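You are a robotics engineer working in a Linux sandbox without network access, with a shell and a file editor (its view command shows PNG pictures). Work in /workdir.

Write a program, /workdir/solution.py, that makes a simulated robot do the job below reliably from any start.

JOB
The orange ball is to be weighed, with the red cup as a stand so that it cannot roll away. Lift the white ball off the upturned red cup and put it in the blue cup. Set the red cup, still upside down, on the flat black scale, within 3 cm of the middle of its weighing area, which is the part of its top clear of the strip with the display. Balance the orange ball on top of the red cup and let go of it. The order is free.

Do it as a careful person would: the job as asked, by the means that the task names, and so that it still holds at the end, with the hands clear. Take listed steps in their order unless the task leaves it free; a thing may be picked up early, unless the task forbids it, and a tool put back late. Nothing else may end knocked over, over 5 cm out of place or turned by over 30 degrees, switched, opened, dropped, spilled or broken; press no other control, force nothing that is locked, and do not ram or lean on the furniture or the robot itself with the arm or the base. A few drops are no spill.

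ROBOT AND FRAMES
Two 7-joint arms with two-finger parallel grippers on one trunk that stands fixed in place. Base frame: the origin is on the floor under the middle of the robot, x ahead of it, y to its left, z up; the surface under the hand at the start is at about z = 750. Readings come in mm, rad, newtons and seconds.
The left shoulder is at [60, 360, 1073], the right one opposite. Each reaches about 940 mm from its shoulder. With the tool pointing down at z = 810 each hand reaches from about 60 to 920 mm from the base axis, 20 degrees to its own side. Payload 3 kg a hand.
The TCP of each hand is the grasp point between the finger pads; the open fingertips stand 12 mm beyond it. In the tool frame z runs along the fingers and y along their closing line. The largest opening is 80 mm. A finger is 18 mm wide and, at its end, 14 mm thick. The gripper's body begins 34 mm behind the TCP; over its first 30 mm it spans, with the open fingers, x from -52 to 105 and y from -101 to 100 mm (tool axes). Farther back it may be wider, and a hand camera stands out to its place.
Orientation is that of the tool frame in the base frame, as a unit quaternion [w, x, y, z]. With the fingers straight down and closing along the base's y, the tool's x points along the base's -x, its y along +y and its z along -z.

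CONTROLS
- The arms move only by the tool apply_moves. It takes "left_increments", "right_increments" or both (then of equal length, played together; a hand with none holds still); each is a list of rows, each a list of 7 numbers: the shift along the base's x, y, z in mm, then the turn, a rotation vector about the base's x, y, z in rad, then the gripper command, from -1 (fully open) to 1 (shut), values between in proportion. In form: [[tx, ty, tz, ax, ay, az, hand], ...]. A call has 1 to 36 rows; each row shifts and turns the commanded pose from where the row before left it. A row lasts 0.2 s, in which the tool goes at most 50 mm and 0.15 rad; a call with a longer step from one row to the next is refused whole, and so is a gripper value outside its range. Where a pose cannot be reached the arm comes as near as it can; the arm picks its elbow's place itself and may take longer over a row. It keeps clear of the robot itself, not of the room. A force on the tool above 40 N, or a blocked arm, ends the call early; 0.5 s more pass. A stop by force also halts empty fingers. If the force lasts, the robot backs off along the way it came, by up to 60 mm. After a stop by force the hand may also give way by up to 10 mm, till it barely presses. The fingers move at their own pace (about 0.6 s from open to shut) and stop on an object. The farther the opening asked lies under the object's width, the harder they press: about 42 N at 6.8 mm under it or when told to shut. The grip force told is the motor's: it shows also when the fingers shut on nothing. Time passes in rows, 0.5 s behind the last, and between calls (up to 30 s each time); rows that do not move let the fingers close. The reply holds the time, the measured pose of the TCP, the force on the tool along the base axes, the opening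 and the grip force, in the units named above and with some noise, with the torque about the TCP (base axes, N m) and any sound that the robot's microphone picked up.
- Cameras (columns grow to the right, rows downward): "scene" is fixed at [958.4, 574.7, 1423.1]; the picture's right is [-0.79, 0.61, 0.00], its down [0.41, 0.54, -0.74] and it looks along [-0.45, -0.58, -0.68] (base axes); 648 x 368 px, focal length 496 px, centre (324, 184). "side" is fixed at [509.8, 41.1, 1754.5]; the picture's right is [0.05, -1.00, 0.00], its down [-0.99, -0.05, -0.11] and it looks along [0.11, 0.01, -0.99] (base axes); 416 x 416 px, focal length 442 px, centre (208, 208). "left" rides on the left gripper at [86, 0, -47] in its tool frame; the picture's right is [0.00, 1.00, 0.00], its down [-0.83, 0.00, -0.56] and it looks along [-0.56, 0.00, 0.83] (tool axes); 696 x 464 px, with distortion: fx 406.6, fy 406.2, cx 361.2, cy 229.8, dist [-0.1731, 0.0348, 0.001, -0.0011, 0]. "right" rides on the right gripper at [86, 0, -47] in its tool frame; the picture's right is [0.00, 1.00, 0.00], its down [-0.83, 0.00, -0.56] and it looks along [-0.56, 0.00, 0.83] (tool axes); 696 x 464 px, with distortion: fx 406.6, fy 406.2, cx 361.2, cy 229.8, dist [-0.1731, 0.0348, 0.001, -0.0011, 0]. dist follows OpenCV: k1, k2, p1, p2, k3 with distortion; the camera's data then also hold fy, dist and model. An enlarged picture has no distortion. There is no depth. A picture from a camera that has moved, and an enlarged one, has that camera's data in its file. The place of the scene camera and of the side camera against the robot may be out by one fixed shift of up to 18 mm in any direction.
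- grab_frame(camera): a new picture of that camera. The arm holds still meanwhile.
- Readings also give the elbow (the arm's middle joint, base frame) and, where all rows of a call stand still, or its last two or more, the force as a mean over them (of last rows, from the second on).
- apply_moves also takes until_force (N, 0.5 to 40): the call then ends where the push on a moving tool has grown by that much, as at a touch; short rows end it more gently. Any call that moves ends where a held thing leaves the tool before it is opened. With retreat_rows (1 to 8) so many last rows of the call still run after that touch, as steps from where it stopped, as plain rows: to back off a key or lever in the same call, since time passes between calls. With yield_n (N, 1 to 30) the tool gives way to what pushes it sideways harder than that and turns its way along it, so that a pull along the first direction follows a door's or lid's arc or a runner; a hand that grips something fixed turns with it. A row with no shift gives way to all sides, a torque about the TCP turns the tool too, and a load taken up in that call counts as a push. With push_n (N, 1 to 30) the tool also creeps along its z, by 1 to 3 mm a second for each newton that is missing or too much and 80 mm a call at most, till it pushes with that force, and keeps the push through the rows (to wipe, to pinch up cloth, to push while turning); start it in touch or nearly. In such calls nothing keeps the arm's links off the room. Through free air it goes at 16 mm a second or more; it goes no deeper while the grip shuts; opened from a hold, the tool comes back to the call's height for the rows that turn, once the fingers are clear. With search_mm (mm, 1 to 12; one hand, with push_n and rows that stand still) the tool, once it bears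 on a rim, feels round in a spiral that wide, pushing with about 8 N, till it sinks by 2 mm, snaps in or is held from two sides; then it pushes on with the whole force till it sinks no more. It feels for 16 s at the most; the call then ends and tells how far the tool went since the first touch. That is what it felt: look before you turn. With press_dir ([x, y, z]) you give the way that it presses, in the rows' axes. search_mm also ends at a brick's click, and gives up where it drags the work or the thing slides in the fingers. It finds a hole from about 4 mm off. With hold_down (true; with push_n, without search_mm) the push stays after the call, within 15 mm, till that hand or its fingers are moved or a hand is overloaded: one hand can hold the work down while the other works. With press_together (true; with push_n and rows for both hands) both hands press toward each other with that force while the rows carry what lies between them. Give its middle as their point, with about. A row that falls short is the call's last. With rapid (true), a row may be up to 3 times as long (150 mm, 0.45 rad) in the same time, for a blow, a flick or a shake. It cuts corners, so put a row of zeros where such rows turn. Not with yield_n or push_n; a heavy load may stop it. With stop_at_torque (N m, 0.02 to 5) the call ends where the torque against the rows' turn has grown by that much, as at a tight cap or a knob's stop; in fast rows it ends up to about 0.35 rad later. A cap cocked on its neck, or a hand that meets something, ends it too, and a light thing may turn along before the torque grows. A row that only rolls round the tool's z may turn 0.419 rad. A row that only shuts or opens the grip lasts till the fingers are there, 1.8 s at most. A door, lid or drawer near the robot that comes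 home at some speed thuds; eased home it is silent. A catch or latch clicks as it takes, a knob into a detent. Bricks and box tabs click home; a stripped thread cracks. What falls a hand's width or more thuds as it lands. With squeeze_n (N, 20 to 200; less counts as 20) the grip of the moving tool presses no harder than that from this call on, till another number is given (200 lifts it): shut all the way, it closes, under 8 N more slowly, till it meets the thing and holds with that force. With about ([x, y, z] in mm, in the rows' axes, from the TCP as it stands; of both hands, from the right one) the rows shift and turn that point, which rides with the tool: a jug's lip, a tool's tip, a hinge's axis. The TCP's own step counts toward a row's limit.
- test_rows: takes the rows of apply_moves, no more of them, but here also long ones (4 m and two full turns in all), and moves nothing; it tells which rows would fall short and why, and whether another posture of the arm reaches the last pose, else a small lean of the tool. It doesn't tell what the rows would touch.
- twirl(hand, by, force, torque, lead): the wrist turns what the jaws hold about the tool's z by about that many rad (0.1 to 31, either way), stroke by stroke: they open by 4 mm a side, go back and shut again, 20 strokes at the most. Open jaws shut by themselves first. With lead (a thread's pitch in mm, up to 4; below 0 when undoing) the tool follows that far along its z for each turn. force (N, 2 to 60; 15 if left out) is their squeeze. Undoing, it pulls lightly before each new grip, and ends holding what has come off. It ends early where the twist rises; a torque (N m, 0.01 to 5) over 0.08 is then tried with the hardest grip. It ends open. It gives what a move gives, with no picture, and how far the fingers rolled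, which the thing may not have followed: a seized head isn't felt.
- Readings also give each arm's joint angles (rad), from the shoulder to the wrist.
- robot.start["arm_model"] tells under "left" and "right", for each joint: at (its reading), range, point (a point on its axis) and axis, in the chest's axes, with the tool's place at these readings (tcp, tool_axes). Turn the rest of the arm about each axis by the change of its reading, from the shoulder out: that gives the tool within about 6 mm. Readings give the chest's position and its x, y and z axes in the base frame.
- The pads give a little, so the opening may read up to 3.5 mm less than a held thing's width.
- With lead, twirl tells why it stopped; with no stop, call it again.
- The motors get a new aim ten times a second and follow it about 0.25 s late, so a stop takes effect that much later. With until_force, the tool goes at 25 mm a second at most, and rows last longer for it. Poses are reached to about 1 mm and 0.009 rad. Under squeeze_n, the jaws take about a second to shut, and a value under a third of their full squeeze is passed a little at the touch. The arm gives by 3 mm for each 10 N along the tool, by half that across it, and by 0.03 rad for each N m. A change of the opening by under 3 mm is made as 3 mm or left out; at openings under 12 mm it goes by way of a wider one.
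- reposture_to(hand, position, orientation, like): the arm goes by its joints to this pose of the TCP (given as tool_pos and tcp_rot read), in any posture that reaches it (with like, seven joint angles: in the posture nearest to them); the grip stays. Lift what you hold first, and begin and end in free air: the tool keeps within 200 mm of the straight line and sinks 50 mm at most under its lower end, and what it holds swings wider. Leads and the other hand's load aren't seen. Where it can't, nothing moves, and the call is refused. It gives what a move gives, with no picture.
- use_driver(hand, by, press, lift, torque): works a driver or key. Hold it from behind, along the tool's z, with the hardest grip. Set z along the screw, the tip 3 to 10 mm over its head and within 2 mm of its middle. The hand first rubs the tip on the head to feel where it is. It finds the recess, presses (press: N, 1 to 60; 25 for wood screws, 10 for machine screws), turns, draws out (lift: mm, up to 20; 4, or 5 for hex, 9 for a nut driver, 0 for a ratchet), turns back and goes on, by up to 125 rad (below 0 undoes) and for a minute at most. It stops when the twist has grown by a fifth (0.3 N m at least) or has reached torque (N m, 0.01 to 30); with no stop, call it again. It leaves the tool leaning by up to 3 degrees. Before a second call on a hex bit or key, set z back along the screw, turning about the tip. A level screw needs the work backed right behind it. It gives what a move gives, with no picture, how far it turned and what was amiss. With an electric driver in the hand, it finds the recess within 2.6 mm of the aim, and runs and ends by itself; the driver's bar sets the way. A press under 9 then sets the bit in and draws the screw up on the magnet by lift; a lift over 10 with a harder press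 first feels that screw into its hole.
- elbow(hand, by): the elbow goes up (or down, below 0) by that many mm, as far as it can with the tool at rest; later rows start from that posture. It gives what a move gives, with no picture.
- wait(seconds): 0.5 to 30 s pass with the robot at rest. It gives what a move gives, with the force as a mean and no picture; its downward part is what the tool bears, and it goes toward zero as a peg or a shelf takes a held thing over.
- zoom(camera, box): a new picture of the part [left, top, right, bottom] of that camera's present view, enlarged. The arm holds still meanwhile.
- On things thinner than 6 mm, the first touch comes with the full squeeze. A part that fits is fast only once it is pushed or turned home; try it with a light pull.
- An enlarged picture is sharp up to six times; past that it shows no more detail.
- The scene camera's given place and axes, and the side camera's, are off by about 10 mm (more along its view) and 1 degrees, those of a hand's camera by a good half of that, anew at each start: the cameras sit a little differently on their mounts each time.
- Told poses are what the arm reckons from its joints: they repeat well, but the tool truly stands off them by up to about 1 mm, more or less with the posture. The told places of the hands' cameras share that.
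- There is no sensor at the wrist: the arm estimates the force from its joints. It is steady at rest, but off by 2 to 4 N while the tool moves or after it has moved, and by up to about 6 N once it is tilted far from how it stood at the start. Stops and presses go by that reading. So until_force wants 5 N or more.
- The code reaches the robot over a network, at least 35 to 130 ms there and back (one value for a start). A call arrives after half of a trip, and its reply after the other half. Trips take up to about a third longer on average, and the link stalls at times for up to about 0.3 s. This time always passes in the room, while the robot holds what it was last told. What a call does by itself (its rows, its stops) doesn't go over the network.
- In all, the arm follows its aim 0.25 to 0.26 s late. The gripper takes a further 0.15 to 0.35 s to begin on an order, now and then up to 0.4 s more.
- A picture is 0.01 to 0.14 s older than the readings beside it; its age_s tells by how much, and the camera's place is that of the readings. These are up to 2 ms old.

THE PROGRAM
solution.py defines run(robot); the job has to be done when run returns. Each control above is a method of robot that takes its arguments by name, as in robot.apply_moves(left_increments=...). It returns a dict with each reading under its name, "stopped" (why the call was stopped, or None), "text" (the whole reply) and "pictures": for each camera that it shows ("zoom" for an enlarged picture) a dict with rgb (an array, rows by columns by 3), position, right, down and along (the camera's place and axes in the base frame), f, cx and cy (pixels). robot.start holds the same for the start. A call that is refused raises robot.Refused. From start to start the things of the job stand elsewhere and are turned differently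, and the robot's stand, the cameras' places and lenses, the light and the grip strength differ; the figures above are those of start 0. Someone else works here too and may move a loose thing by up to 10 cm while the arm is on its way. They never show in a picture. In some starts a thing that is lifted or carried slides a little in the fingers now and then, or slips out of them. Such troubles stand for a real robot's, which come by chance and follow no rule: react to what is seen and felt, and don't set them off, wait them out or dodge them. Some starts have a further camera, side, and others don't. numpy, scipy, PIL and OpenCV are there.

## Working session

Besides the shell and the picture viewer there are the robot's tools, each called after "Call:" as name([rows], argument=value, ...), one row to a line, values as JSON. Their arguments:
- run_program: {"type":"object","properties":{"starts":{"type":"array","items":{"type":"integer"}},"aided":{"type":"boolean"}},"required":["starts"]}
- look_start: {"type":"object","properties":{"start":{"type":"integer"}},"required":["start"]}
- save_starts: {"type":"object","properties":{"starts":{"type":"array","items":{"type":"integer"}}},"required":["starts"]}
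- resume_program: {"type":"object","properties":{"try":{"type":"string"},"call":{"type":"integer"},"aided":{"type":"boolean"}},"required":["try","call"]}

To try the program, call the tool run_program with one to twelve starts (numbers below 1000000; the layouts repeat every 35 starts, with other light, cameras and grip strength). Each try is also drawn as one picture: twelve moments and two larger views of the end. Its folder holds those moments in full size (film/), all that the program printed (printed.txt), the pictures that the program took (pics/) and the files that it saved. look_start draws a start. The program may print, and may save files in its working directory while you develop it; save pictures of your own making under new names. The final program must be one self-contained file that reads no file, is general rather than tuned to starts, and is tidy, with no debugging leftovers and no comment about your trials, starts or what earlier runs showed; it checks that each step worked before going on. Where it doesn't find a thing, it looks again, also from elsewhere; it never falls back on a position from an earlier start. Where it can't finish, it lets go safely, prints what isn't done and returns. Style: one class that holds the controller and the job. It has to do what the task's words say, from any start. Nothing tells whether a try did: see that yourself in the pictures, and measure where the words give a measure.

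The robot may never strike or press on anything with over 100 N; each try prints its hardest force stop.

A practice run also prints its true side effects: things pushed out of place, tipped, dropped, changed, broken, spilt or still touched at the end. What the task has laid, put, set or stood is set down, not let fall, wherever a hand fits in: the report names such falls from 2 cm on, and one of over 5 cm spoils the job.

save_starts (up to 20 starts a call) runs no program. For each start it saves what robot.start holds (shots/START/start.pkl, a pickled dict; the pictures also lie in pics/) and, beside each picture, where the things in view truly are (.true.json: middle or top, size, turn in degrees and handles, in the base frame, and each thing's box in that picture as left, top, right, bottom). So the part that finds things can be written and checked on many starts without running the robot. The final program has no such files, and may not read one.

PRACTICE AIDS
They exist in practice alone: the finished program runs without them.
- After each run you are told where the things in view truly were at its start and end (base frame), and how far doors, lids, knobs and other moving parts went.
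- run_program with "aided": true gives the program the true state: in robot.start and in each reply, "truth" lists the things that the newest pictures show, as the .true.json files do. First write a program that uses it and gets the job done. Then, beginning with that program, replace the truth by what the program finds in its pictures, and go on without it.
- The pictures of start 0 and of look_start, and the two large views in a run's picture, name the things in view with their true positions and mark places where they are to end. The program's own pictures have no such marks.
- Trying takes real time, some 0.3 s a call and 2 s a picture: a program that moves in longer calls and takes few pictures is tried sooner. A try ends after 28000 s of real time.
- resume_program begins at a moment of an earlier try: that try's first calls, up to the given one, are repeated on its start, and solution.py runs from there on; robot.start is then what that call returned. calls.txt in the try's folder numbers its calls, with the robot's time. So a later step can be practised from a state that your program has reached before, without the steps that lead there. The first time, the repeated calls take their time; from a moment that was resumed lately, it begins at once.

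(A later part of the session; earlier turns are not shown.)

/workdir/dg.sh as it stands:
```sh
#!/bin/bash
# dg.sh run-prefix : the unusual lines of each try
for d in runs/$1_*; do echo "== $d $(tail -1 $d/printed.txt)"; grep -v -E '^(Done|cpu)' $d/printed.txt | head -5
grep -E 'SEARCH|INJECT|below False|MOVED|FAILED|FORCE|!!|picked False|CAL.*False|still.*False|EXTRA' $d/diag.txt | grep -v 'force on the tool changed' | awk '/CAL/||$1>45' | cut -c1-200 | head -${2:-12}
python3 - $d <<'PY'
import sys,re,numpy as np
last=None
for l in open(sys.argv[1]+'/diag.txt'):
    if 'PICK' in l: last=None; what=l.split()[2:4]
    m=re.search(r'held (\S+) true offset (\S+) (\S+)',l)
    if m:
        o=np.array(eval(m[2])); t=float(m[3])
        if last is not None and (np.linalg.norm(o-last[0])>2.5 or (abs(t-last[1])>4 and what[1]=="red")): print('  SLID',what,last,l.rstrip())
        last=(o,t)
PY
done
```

Call:
run_program(starts=[187,186,202,191,195,205], aided=true)

```text
start 187: the program ran to its end; ended at 213 s after 140 calls; force stops 0; side effects: none; picture: runs/013_start187/film.png
truly, at the start (base frame, mm): table tennis ball middle [737.0, 220.0, 816.0], turned -90.0 degrees; small plastic cup middle [862.0, 60.0, 772.0], turned -58.0 degrees; small plastic cup middle [737.0, 220.0, 774.0], turned -90.0 degrees; bench scale pan top [728.0, -310.0, 768.0], turned -90.0 degrees; table tennis ball middle [715.0, -45.0, 774.0], turned -90.0 degrees; upturned red cup top [737.0, 220.0, 796.0], turned -90.0 degrees; table tennis ball middle [698.0, -130.0, 774.0], turned -90.0 degrees; ball tray middle [710.0, -90.0, 764.0], turned -90.0 degrees; bench scale middle [710.0, -310.0, 759.0], turned -90.0 degrees; bench scale tare button middle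 [624.0, -365.0, 769.0], slid to -0.0 (shut 0.0, open 2.0); small plastic cup middle [830.0, -140.0, 772.0], turned -90.0 degrees; tool box clasp middle [891.0, -91.0, 825.0], turned to 0.0 degrees (shut 0.0, open 80.0); yellow link wire middle [731.0, 306.0, 755.0]; white return wire middle [739.0, 327.0, 754.0]; taped wire joint middle [691.0, 396.0, 755.0], turned -104.0 degrees; top left parts cabinet drawer middle [987.0, -289.0, 998.0], slid to 0.0 (shut 0.0, open 125.0)
truly, at the end (base frame, mm): table tennis ball middle [862.0, 60.0, 773.0], turned -93.0 degrees; small plastic cup middle [862.0, 60.0, 772.0], turned -58.0 degrees; small plastic cup middle [731.0, -309.0, 790.0], turned -88.0 degrees; bench scale pan top [728.0, -310.0, 768.0], turned -90.0 degrees; table tennis ball middle [731.0, -309.0, 832.0], turned -30.0 degrees; upturned red cup top [731.0, -309.0, 812.0], turned -88.0 degrees; cleaning cloth middle [450.0, -518.0, 753.0], its own corners [[342.0, -427.0, 756.0], [357.0, -625.0, 754.0], [556.0, -609.0, 753.0], [541.0, -410.0, 753.0]], 100% lying open; bench scale tare button middle [624.0, -365.0, 769.0], slid to -0.0 (shut 0.0, open 2.0); battery tester slider middle [658.0, -541.0, 779.0], slid to -0.0 (shut 0.0, open 12.0); taped wire joint middle [691.0, 396.0, 755.0], turned -104.0 degrees; battery tester middle [680.0, -510.0, 767.0], turned -90.0 degrees; bench scale middle [710.0, -310.0, 759.0], turned -90.0 degrees; yellow link wire middle [731.0, 306.0, 755.0]; white return wire middle [739.0, 327.0, 754.0]
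truly, parts that move: bench scale tare button slides from 0 (shut) to 2 (open) mm: -0 at the start, -0 to -0 on the way, -0 at the end; tool box clasp turns from 0 (shut) to 80 (open) degrees: 0 at the start, 0 to 0 on the way, 0 at the end; top left parts cabinet drawer slides from 0 (shut) to 125 (open) mm: 0 at the start, 0 to 0 on the way, 0 at the end; battery tester slider slides from 0 (shut) to 12 (open) mm: -0 at the start, -0 to -0 on the way, -0 at the end; motor shaft turns from 0 (shut) to 360 (open) degrees: -0 at the start, -0 to -0 on the way, -0 at the end; tool box handle turns from 0 (shut) to 90 (open) degrees: -0 at the start, -0 to -0 on the way, -0 at the end; tool box lid turns from 0 (shut) to 100 (open) degrees: -0 at the start, -0 to -0 on the way, -0 at the end; second left parts cabinet drawer slides from 0 (shut) to 125 (open) mm: 0 at the start, 0 to 0 on the way, 0 at the end
Done: the white ball in the blue cup
Done: the red cup upside down in the middle of the scale
Done: the orange ball on top of the red cup
cpu 20 pics 47

start 186: the program ran to its end; ended at 235 s after 140 calls; force stops 0; side effects: ball white was dropped, not set down; picture: runs/013_start186/film.png
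truly, at the start (base frame, mm): table tennis ball middle [687.0, 320.0, 816.0], turned -90.0 degrees; small plastic cup middle [869.0, 161.0, 772.0], turned 66.0 degrees; small plastic cup middle [687.0, 320.0, 774.0], turned -90.0 degrees; bench scale pan top [678.0, -210.0, 768.0], turned -90.0 degrees; table tennis ball middle [665.0, 55.0, 774.0], turned -90.0 degrees; upturned red cup top [687.0, 320.0, 796.0], turned -90.0 degrees; table tennis ball middle [648.0, -30.0, 774.0], turned -90.0 degrees; bench scale middle [660.0, -210.0, 759.0], turned -90.0 degrees; bench scale tare button middle [574.0, -265.0, 769.0], slid to -0.0 (shut 0.0, open 2.0); ball tray middle [660.0, 10.0, 764.0], turned -90.0 degrees; top left parts cabinet drawer middle [937.0, -190.0, 998.0], slid to 0.0 (shut 0.0, open 125.0); small plastic cup middle [780.0, -40.0, 772.0], turned -90.0 degrees; tool box clasp middle [841.0, 9.0, 825.0], turned to 0.0 degrees (shut 0.0, open 80.0); second left parts cabinet drawer middle [937.0, -190.0, 925.0], slid to 0.0 (shut 0.0, open 125.0); top second parts cabinet drawer middle [937.0, -287.0, 998.0], slid to 0.0 (shut 0.0, open 125.0); battery tester spring contact middle [608.0, -373.0, 775.0], slid to -0.0 (shut 0.0, open 4.0)
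truly, at the end (base frame, mm): table tennis ball middle [867.0, 162.0, 774.0], turned -70.0 degrees; small plastic cup middle [867.0, 162.0, 772.0], turned 73.0 degrees; small plastic cup middle [676.0, -210.0, 790.0], turned -89.0 degrees; bench scale pan top [678.0, -210.0, 768.0], turned -90.0 degrees; table tennis ball middle [675.0, -210.0, 832.0], turned -29.0 degrees; upturned red cup top [676.0, -210.0, 812.0], turned -89.0 degrees; cleaning cloth middle [400.0, -418.0, 753.0], its own corners [[292.0, -327.0, 756.0], [307.0, -526.0, 754.0], [506.0, -509.0, 753.0], [491.0, -310.0, 753.0]], 100% lying open; battery tester slider middle [608.0, -441.0, 779.0], slid to -0.0 (shut 0.0, open 12.0); battery tester spring contact middle [608.0, -373.0, 775.0], slid to -0.0 (shut 0.0, open 4.0); bench scale tare button middle [574.0, -265.0, 769.0], slid to -0.0 (shut 0.0, open 2.0); battery tester middle [630.0, -410.0, 767.0], turned -90.0 degrees; barrel power plug middle [620.0, 547.0, 761.0], turned -124.0 degrees; taped wire joint middle [641.0, 496.0, 755.0], turned -104.0 degrees; barrel power jack middle [646.0, 529.0, 760.0], turned -124.0 degrees; yellow link wire middle [681.0, 406.0, 755.0]; white return wire middle [689.0, 427.0, 754.0]
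truly, parts that move: bench scale tare button slides from 0 (shut) to 2 (open) mm: -0 at the start, -0 to -0 on the way, -0 at the end; top left parts cabinet drawer slides from 0 (shut) to 125 (open) mm: 0 at the start, 0 to 0 on the way, 0 at the end; tool box clasp turns from 0 (shut) to 80 (open) degrees: 0 at the start, 0 to 0 on the way, 0 at the end; second left parts cabinet drawer slides from 0 (shut) to 125 (open) mm: 0 at the start, 0 to 0 on the way, 0 at the end; top second parts cabinet drawer slides from 0 (shut) to 125 (open) mm: 0 at the start, 0 to 0 on the way, 0 at the end; battery tester spring contact slides from 0 (shut) to 4 (open) mm: -0 at the start, -0 to -0 on the way, -0 at the end; battery tester slider slides from 0 (shut) to 12 (open) mm: -0 at the start, -0 to -0 on the way, -0 at the end; motor shaft turns from 0 (shut) to 360 (open) degrees: -0 at the start, -0 to -0 on the way, -0 at the end
injected slip of white ball [856,165,869]
The white ball has left the fingers.
Done: the white ball in the blue cup
Done: the red cup upside down in the middle of the scale
Done: the orange ball on top of the red cup
cpu 19 pics 45

start 202: the program ran to its end; ended at 236 s after 144 calls; force stops 0; side effects: none; picture: runs/013_start202/film.png
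truly, at the start (base frame, mm): table tennis ball middle [737.0, 320.0, 816.0], turned -90.0 degrees; small plastic cup middle [881.0, 166.0, 772.0], turned 13.0 degrees; small plastic cup middle [737.0, 320.0, 774.0], turned -90.0 degrees; bench scale pan top [728.0, -210.0, 768.0], turned -90.0 degrees; table tennis ball middle [715.0, 55.0, 774.0], turned -90.0 degrees; upturned red cup top [737.0, 320.0, 796.0], turned -90.0 degrees; bench scale tare button middle [624.0, -265.0, 769.0], slid to -0.0 (shut 0.0, open 2.0); bench scale middle [710.0, -210.0, 759.0], turned -90.0 degrees; table tennis ball middle [698.0, -30.0, 774.0], turned -90.0 degrees; ball tray middle [710.0, 10.0, 764.0], turned -90.0 degrees; battery tester spring contact middle [658.0, -373.0, 775.0], slid to -0.0 (shut 0.0, open 4.0); yellow link wire middle [731.0, 406.0, 755.0]; small plastic cup middle [830.0, -40.0, 772.0], turned -90.0 degrees; taped wire joint middle [691.0, 496.0, 755.0], turned -104.0 degrees; white return wire middle [739.0, 427.0, 754.0]; barrel power plug middle [670.0, 547.0, 761.0], turned -124.0 degrees
truly, at the end (base frame, mm): table tennis ball middle [881.0, 166.0, 771.0], turned -118.0 degrees; small plastic cup middle [881.0, 166.0, 772.0], turned 13.0 degrees; small plastic cup middle [726.0, -211.0, 790.0], turned -90.0 degrees; bench scale pan top [728.0, -210.0, 768.0], turned -90.0 degrees; table tennis ball middle [727.0, -210.0, 832.0], turned -30.0 degrees; upturned red cup top [726.0, -211.0, 812.0], turned -90.0 degrees; cleaning cloth middle [450.0, -418.0, 753.0], its own corners [[342.0, -327.0, 756.0], [357.0, -525.0, 754.0], [556.0, -509.0, 753.0], [541.0, -310.0, 753.0]], 100% lying open; battery tester slider middle [658.0, -441.0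, 779.0], slid to -0.0 (shut 0.0, open 12.0); bench scale tare button middle [624.0, -265.0, 769.0], slid to -0.0 (shut 0.0, open 2.0); battery tester middle [680.0, -410.0, 767.0], turned -90.0 degrees; barrel power plug middle [670.0, 547.0, 761.0], turned -124.0 degrees; taped wire joint middle [691.0, 496.0, 755.0], turned -104.0 degrees; barrel power jack middle [696.0, 529.0, 760.0], turned -124.0 degrees; yellow link wire middle [731.0, 406.0, 755.0]; white return wire middle [739.0, 427.0, 754.0]
truly, parts that move: bench scale tare button slides from 0 (shut) to 2 (open) mm: -0 at the start, -0 to -0 on the way, -0 at the end; battery tester spring contact slides from 0 (shut) to 4 (open) mm: -0 at the start, -0 to -0 on the way, -0 at the end; battery tester slider slides from 0 (shut) to 12 (open) mm: -0 at the start, -0 to -0 on the way, -0 at the end; motor shaft turns from 0 (shut) to 360 (open) degrees: -0 at the start, -0 to -0 on the way, -0 at the end; tool box clasp turns from 0 (shut) to 80 (open) degrees: 0 at the start, 0 to 0 on the way, 0 at the end; tool box handle turns from 0 (shut) to 90 (open) degrees: -0 at the start, -0 to -0 on the way, -0 at the end; tool box lid turns from 0 (shut) to 100 (open) degrees: -0 at the start, -0 to -0 on the way, -0 at the end; top left parts cabinet drawer slides from 0 (shut) to 125 (open) mm: 0 at the start, 0 to 0 on the way, 0 at the end
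Done: the white ball in the blue cup
Done: the red cup upside down in the middle of the scale
Done: the orange ball on top of the red cup
cpu 20 pics 47

start 191: the program ran to its end; ended at 224 s after 144 calls; force stops 0; side effects: none; picture: runs/013_start191/film.png
truly, at the start (base frame, mm): table tennis ball middle [687.0, 320.0, 816.0], turned -90.0 degrees; small plastic cup middle [843.0, 164.0, 772.0], turned -147.0 degrees; small plastic cup middle [687.0, 320.0, 774.0], turned -90.0 degrees; bench scale pan top [678.0, -210.0, 768.0], turned -90.0 degrees; table tennis ball middle [665.0, 55.0, 774.0], turned -90.0 degrees; upturned red cup top [687.0, 320.0, 796.0], turned -90.0 degrees; table tennis ball middle [648.0, -30.0, 774.0], turned -90.0 degrees; yellow link wire middle [681.0, 406.0, 755.0]; bench scale tare button middle [574.0, -265.0, 769.0], slid to -0.0 (shut 0.0, open 2.0); ball tray middle [660.0, 10.0, 764.0], turned -90.0 degrees; white return wire middle [689.0, 427.0, 754.0]; taped wire joint middle [641.0, 496.0, 755.0], turned -104.0 degrees; three-wire connector middle [749.0, 352.0, 753.0], turned -18.0 degrees; motor shaft middle [739.0, 452.0, 778.0], turned to -0.0 degrees (shut 0.0, open 360.0); bench scale middle [660.0, -210.0, 759.0], turned -90.0 degrees; barrel power jack middle [646.0, 529.0, 760.0], turned -124.0 degrees
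truly, at the end (base frame, mm): table tennis ball middle [843.0, 164.0, 773.0], turned -120.0 degrees; small plastic cup middle [843.0, 164.0, 772.0], turned -147.0 degrees; small plastic cup middle [676.0, -210.0, 790.0], turned -89.0 degrees; bench scale pan top [678.0, -210.0, 768.0], turned -90.0 degrees; table tennis ball middle [676.0, -210.0, 832.0], turned -30.0 degrees; upturned red cup top [676.0, -210.0, 812.0], turned -89.0 degrees; cleaning cloth middle [400.0, -418.0, 753.0], its own corners [[292.0, -327.0, 756.0], [307.0, -525.0, 754.0], [506.0, -509.0, 753.0], [491.0, -310.0, 753.0]], 100% lying open; battery tester slider middle [608.0, -441.0, 779.0], slid to -0.0 (shut 0.0, open 12.0); battery tester spring contact middle [608.0, -373.0, 775.0], slid to -0.0 (shut 0.0, open 4.0); bench scale tare button middle [574.0, -265.0, 769.0], slid to -0.0 (shut 0.0, open 2.0); battery tester middle [630.0, -410.0, 767.0], turned -90.0 degrees; barrel power plug middle [620.0, 547.0, 761.0], turned -124.0 degrees; taped wire joint middle [641.0, 496.0, 755.0], turned -104.0 degrees; barrel power jack middle [646.0, 529.0, 760.0], turned -124.0 degrees; yellow link wire middle [681.0, 406.0, 755.0]; white return wire middle [689.0, 427.0, 754.0]
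truly, parts that move: bench scale tare button slides from 0 (shut) to 2 (open) mm: -0 at the start, -0 to -0 on the way, -0 at the end; motor shaft turns from 0 (shut) to 360 (open) degrees: -0 at the start, -0 to -0 on the way, -0 at the end; battery tester slider slides from 0 (shut) to 12 (open) mm: -0 at the start, -0 to -0 on the way, -0 at the end; tool box clasp turns from 0 (shut) to 80 (open) degrees: 0 at the start, 0 to 0 on the way, 0 at the end; tool box handle turns from 0 (shut) to 90 (open) degrees: -0 at the start, -0 to -0 on the way, -0 at the end; second left parts cabinet drawer slides from 0 (shut) to 125 (open) mm: 0 at the start, 0 to 0 on the way, 0 at the end; tool box lid turns from 0 (shut) to 100 (open) degrees: -0 at the start, -0 to -0 on the way, -0 at the end; third left parts cabinet drawer slides from 0 (shut) to 125 (open) mm: 0 at the start, 0 to 0 on the way, 0 at the end
Done: the white ball in the blue cup
Done: the red cup upside down in the middle of the scale
Done: the orange ball on top of the red cup
cpu 20 pics 47

start 195: the program ran to its end; ended at 235 s after 141 calls; force stops 0; side effects: none; picture: runs/013_start195/film.png
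truly, at the start (base frame, mm): table tennis ball middle [687.0, 320.0, 816.0], turned -90.0 degrees; small plastic cup middle [786.0, 94.0, 772.0], turned 115.0 degrees; small plastic cup middle [687.0, 320.0, 774.0], turned -90.0 degrees; bench scale pan top [678.0, -210.0, 768.0], turned -90.0 degrees; table tennis ball middle [665.0, 55.0, 774.0], turned -90.0 degrees; upturned red cup top [687.0, 320.0, 796.0], turned -90.0 degrees; taped wire joint middle [641.0, 496.0, 755.0], turned -104.0 degrees; yellow link wire middle [681.0, 406.0, 755.0]; spare wire connector middle [643.0, 511.0, 753.0], turned -148.0 degrees; white return wire middle [689.0, 427.0, 754.0]; barrel power plug middle [620.0, 547.0, 761.0], turned -124.0 degrees; barrel power jack middle [646.0, 529.0, 760.0], turned -124.0 degrees; table tennis ball middle [648.0, -30.0, 774.0], turned -90.0 degrees; motor shaft middle [739.0, 451.0, 778.0], turned to -0.0 degrees (shut 0.0, open 360.0); red spare wire middle [680.0, 534.0, 759.0]; brown extension wire middle [685.0, 531.0, 760.0]
truly, at the end (base frame, mm): table tennis ball middle [786.0, 94.0, 772.0], turned -93.0 degrees; small plastic cup middle [786.0, 94.0, 772.0], turned 115.0 degrees; small plastic cup middle [675.0, -209.0, 790.0], turned -91.0 degrees; bench scale pan top [678.0, -210.0, 768.0], turned -90.0 degrees; table tennis ball middle [675.0, -209.0, 832.0], turned -29.0 degrees; upturned red cup top [675.0, -209.0, 812.0], turned -91.0 degrees; cleaning cloth middle [400.0, -418.0, 753.0], its own corners [[292.0, -327.0, 756.0], [307.0, -526.0, 754.0], [506.0, -509.0, 753.0], [491.0, -310.0, 753.0]], 100% lying open; battery tester slider middle [608.0, -441.0, 779.0], slid to -0.0 (shut 0.0, open 12.0); battery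 tester spring contact middle [608.0, -373.0, 775.0], slid to -0.0 (shut 0.0, open 4.0); bench scale tare button middle [574.0, -265.0, 769.0], slid to -0.0 (shut 0.0, open 2.0); battery tester middle [630.0, -410.0, 767.0], turned -90.0 degrees; barrel power plug middle [620.0, 547.0, 761.0], turned -124.0 degrees; taped wire joint middle [641.0, 496.0, 755.0], turned -104.0 degrees; barrel power jack middle [646.0, 529.0, 760.0], turned -124.0 degrees; yellow link wire middle [681.0, 406.0, 755.0]; white return wire middle [689.0, 427.0, 754.0]
truly, parts that move: motor shaft turns from 0 (shut) to 360 (open) degrees: -0 at the start, -0 to -0 on the way, -0 at the end; battery tester slider slides from 0 (shut) to 12 (open) mm: -0 at the start, -0 to -0 on the way, -0 at the end; bench scale tare button slides from 0 (shut) to 2 (open) mm: -0 at the start, -0 to -0 on the way, -0 at the end; tool box clasp turns from 0 (shut) to 80 (open) degrees: 0 at the start, 0 to 0 on the way, 0 at the end; tool box handle turns from 0 (shut) to 90 (open) degrees: -0 at the start, -0 to -0 on the way, -0 at the end; tool box lid turns from 0 (shut) to 100 (open) degrees: -0 at the start, -0 to -0 on the way, -0 at the end; second left parts cabinet drawer slides from 0 (shut) to 125 (open) mm: 0 at the start, 0 to 0 on the way, 0 at the end; third left parts cabinet drawer slides from 0 (shut) to 125 (open) mm: 0 at the start, 0 to 0 on the way, 0 at the end
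injected slip of red cup [567,119,824]
The red cup has left the fingers.
Done: the white ball in the blue cup
Done: the red cup upside down in the middle of the scale
Done: the orange ball on top of the red cup
cpu 21 pics 47

start 205: the program ran to its end; ended at 225 s after 138 calls; force stops 0; side effects: none; picture: runs/013_start205/film.png
truly, at the start (base frame, mm): table tennis ball middle [687.0, 220.0, 816.0], turned -90.0 degrees; small plastic cup middle [783.0, 17.0, 772.0], turned 34.0 degrees; small plastic cup middle [687.0, 220.0, 774.0], turned -90.0 degrees; bench scale pan top [678.0, -310.0, 768.0], turned -90.0 degrees; table tennis ball middle [665.0, -45.0, 774.0], turned -90.0 degrees; upturned red cup top [687.0, 220.0, 796.0], turned -90.0 degrees; table tennis ball middle [648.0, -130.0, 774.0], turned -90.0 degrees; bench scale tare button middle [574.0, -365.0, 769.0], slid to -0.0 (shut 0.0, open 2.0); bench scale middle [660.0, -310.0, 759.0], turned -90.0 degrees; ball tray middle [660.0, -90.0, 764.0], turned -90.0 degrees; yellow link wire middle [681.0, 306.0, 755.0]; white return wire middle [689.0, 327.0, 754.0]; taped wire joint middle [641.0, 396.0, 755.0], turned -104.0 degrees; three-wire connector middle [749.0, 252.0, 753.0], turned -18.0 degrees; small plastic cup middle [780.0, -140.0, 772.0], turned -90.0 degrees; top left parts cabinet drawer middle [937.0, -290.0, 998.0], slid to 0.0 (shut 0.0, open 125.0)
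truly, at the end (base frame, mm): table tennis ball middle [783.0, 17.0, 771.0], turned -106.0 degrees; small plastic cup middle [783.0, 17.0, 772.0], turned 34.0 degrees; small plastic cup middle [682.0, -307.0, 790.0], turned -91.0 degrees; bench scale pan top [678.0, -310.0, 768.0], turned -90.0 degrees; table tennis ball middle [682.0, -307.0, 832.0], turned -30.0 degrees; upturned red cup top [682.0, -307.0, 812.0], turned -91.0 degrees; cleaning cloth middle [400.0, -518.0, 753.0], its own corners [[292.0, -427.0, 756.0], [307.0, -626.0, 754.0], [506.0, -609.0, 753.0], [491.0, -410.0, 753.0]], 100% lying open; bench scale tare button middle [574.0, -365.0, 769.0], slid to -0.0 (shut 0.0, open 2.0); battery tester spring contact middle [608.0, -473.0, 775.0], slid to -0.0 (shut 0.0, open 4.0); barrel power plug middle [620.0, 447.0, 761.0], turned -124.0 degrees; battery tester slider middle [608.0, -541.0, 779.0], slid to -0.0 (shut 0.0, open 12.0); taped wire joint middle [641.0, 396.0, 755.0], turned -105.0 degrees; barrel power jack middle [646.0, 429.0, 760.0], turned -124.0 degrees; battery tester middle [630.0, -510.0, 767.0], turned -90.0 degrees; bench scale middle [660.0, -310.0, 759.0], turned -90.0 degrees; red spare wire middle [679.0, 434.0, 760.0]
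truly, parts that move: bench scale tare button slides from 0 (shut) to 2 (open) mm: -0 at the start, -0 to -0 on the way, -0 at the end; top left parts cabinet drawer slides from 0 (shut) to 125 (open) mm: 0 at the start, 0 to 0 on the way, 0 at the end; battery tester slider slides from 0 (shut) to 12 (open) mm: -0 at the start, -0 to -0 on the way, -0 at the end; motor shaft turns from 0 (shut) to 360 (open) degrees: -0 at the start, -0 to -0 on the way, -0 at the end; tool box clasp turns from 0 (shut) to 80 (open) degrees: 0 at the start, 0 to 0 on the way, 0 at the end; tool box handle turns from 0 (shut) to 90 (open) degrees: -0 at the start, -0 to -0 on the way, -0 at the end; tool box lid turns from 0 (shut) to 100 (open) degrees: -0 at the start, -0 to -0 on the way, -0 at the end; second left parts cabinet drawer slides from 0 (shut) to 125 (open) mm: 0 at the start, 0 to 0 on the way, 0 at the end
injected slip of white ball [782,17,843]
The white ball has left the fingers.
The red cup has left the fingers.
Done: the white ball in the blue cup
Done: the red cup upside down in the middle of the scale
Done: the orange ball on top of the red cup
cpu 24 pics 46
```

```bash
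cd /workdir && cut -c1-210 runs/013_start205/diag.txt | awk '$1>72 && $1<175'; grep -n -i -E 'slip|thud|left the' runs/013_start205/calls.txt | head; ./dg.sh 013 | grep -v '^injected'
```

```text
  75.1     held [776,19,865] true offset [-1.8,-0.3,1.3] 8 32.8
  75.1 look#21 l [776,19,865] bce[-0.9,0.4,-0.4] gc
  75.1 grip [-0.0,-0.0,1.6] -> [-0.1,0.4,1.8] e[-1.6,0.7,-0.8]
  81.6   INJECTED SLIP white ball [782,17,843]
  81.6 put False
  83.8 look#22 l [723,18,918] bce[-0.6,0.4,-0.5] gc obe[-0.8,-0.2,-1.7] gb wbe[-0.6,0.4,0.5]
  83.8 HOLDS white ball True
  90.8 look#23 r [549,-307,1036] sse[3.5,0.3,0.0] bce[0.2,1.6,2.4] gc obe[1.9,4.0,-1.1] gb
  96.2 look#24 l [625,220,922] rce[-1.9,-0.1,0.3] bce[1.5,-1.8,-1.8]
  96.2 HOLDS red cup False
  96.2 look#25 l [625,220,922] rce[-1.6,-0.1,-0.1] bce[1.4,-1.7,-1.7]
  96.2 PICK left red cup [685.4,219.9,751.9]
 101.5 look#26 l [685,219,833] rce[-1.7,0.3,-0.5]
 105.9 lower left [685.3,220.3,777.5] short 0.7 [0.9, 0.9, -0.9] plan [-0,0] [22,102,104]
 105.9 still#27 red cup True [([687.0, 220.0, 774.0], 180)]
 108.0     held [686,220,778] true offset [-1.2,-0.4,2.8] 180 38.8
 109.6     held [686,221,808] true offset [-1.4,-0.6,3.1] 180 38.8
 109.6 picked True 38.8 18.8
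 109.6 PUT red cup scale None
 109.6 put False
 109.6 PUT red cup scale None
 109.6 put False
 109.6 PUT red cup None [520. -60. 750.]
 113.6     held [611,94,818] true offset [-35.3,55.7,40.6] 180 0.0
 113.6   TRAVEL FAILED left [520.8,-59.5,831.0] [611.0,94.5,818.1]
 113.6 put False
 120.6 look#28 r [554,-311,1037] sse[3.7,2.8,0.0] bce[-0.4,1.3,2.9] gc obe[0.8,3.1,0.4] gb
 127.0 look#29 l [552,95,938] rce[-2.5,0.3,1.0] bce[2.3,0.3,-1.5] gc obe[0.4,-0.1,-1.0] gb
 127.0   MOVED red cup [611,94,770] -> [644,150,756]
 127.0 HOLDS red cup False
 129.0 look#30 l [584,150,926] rce[-2.0,0.8,0.0] bce[1.8,-0.4,-2.0] gc obe[0.1,-0.4,-1.7]
 129.0 PICK right red cup [644.0,150.8,755.0]
 140.4 look#31 r [643,151,836] rce[-0.8,1.4,1.3]
 144.9 lower right [645.2,151.4,782.3] short 0.5 [0.0, -1.6, 1.5] plan [-0,0] [26,67,79]
 144.9 still#32 red cup True [([646.0, 150.0, 777.0], 180)]
 147.2     held [646,152,782] true offset [-0.4,-0.6,5.4] 180 38.6
 148.9     held [646,152,812] true offset [-0.5,-0.8,4.9] 180 38.6
 148.9 picked True 38.6 17.4
 148.9 PUT red cup scale None
 149.9     held [646,152,841] true offset [-0.5,-0.5,4.7] 180 38.6
 156.1     held [682,-307,849] true offset [-0.1,-0.5,10.1] 179 36.8
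 156.1 look#33 r [682,-307,849] 
 156.1 below True 373 [0.24,0.34,0.36,0.37]
 158.0     held [683,-307,824] true offset [-0.4,-0.2,10.1] 179 36.8
 161.8     held [682,-307,801] true offset [-0.0,-0.4,10.8] 180 36.8
 161.8 lower right [682.0,-307.1,784.3] short 16.5 [-1.2, -1.0, 0.3] plan [-0,0] [14,38,58]
 164.8 put True
 168.0 look#34 r [554,-307,1036] sse[-1.7,1.8,0.0] rce[-0.4,0.9,2.0] bce[-0.3,1.3,3.0] gc obe[1.3,3.4,-0.1] gb
 168.0 HOLDS red cup True
 171.0 look#35 r [622,-307,940] sse[-0.4,2.1,0.0] rce[-0.8,0.9,1.8] gc gb
 174.2 look#36 r [607,-42,942] bce[0.6,1.8,1.1] gc obe[-0.3,1.4,1.2] gb
 174.2 HOLDS orange ball False
== runs/013_start186 cpu 19 pics 45
The white ball has left the fingers.
  80.5   INJECTED SLIP white ball [856,165,869]
  80.5   TRAVEL FAILED left [855.2,165.4,869.4] [855.8,164.7,869.3]
== runs/013_start187 cpu 20 pics 47
  SLID ['left', 'red'] (array([-0.4,  0.4,  3.7]), 180.0)  113.2     held [560,-39,805] true offset [-0.7,0.4,6.2] 179 38.1
  SLID ['right', 'red'] (array([0.8, 0.1, 6.1]), 180.0)  147.0     held [731,-310,848] true offset [0.9,0.8,9.5] 180 37.1
== runs/013_start191 cpu 20 pics 47
== runs/013_start195 cpu 21 pics 47
The red cup has left the fingers.
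 119.4   INJECTED SLIP red cup [567,119,824]
 119.4   TRAVEL FAILED left [519.7,40.2,830.7] [566.9,118.8,824.2]
 132.6   MOVED red cup [567,119,770] -> [602,179,750]
== runs/013_start202 cpu 20 pics 47
== runs/013_start205 cpu 24 pics 46
The white ball has left the fingers.
The red cup has left the fingers.
  81.6   INJECTED SLIP white ball [782,17,843]
 113.6   TRAVEL FAILED left [520.8,-59.5,831.0] [611.0,94.5,818.1]
 127.0   MOVED red cup [611,94,770] -> [644,150,756]
  SLID ['left', 'red'] (array([-1.4, -0.6,  3.1]), 180.0)  113.6     held [611,94,818] true offset [-35.3,55.7,40.6] 180 0.0
  SLID ['right', 'red'] (array([-0.5, -0.5,  4.7]), 180.0)  156.1     held [682,-307,849] true offset [-0.1,-0.5,10.1] 179 36.8
```

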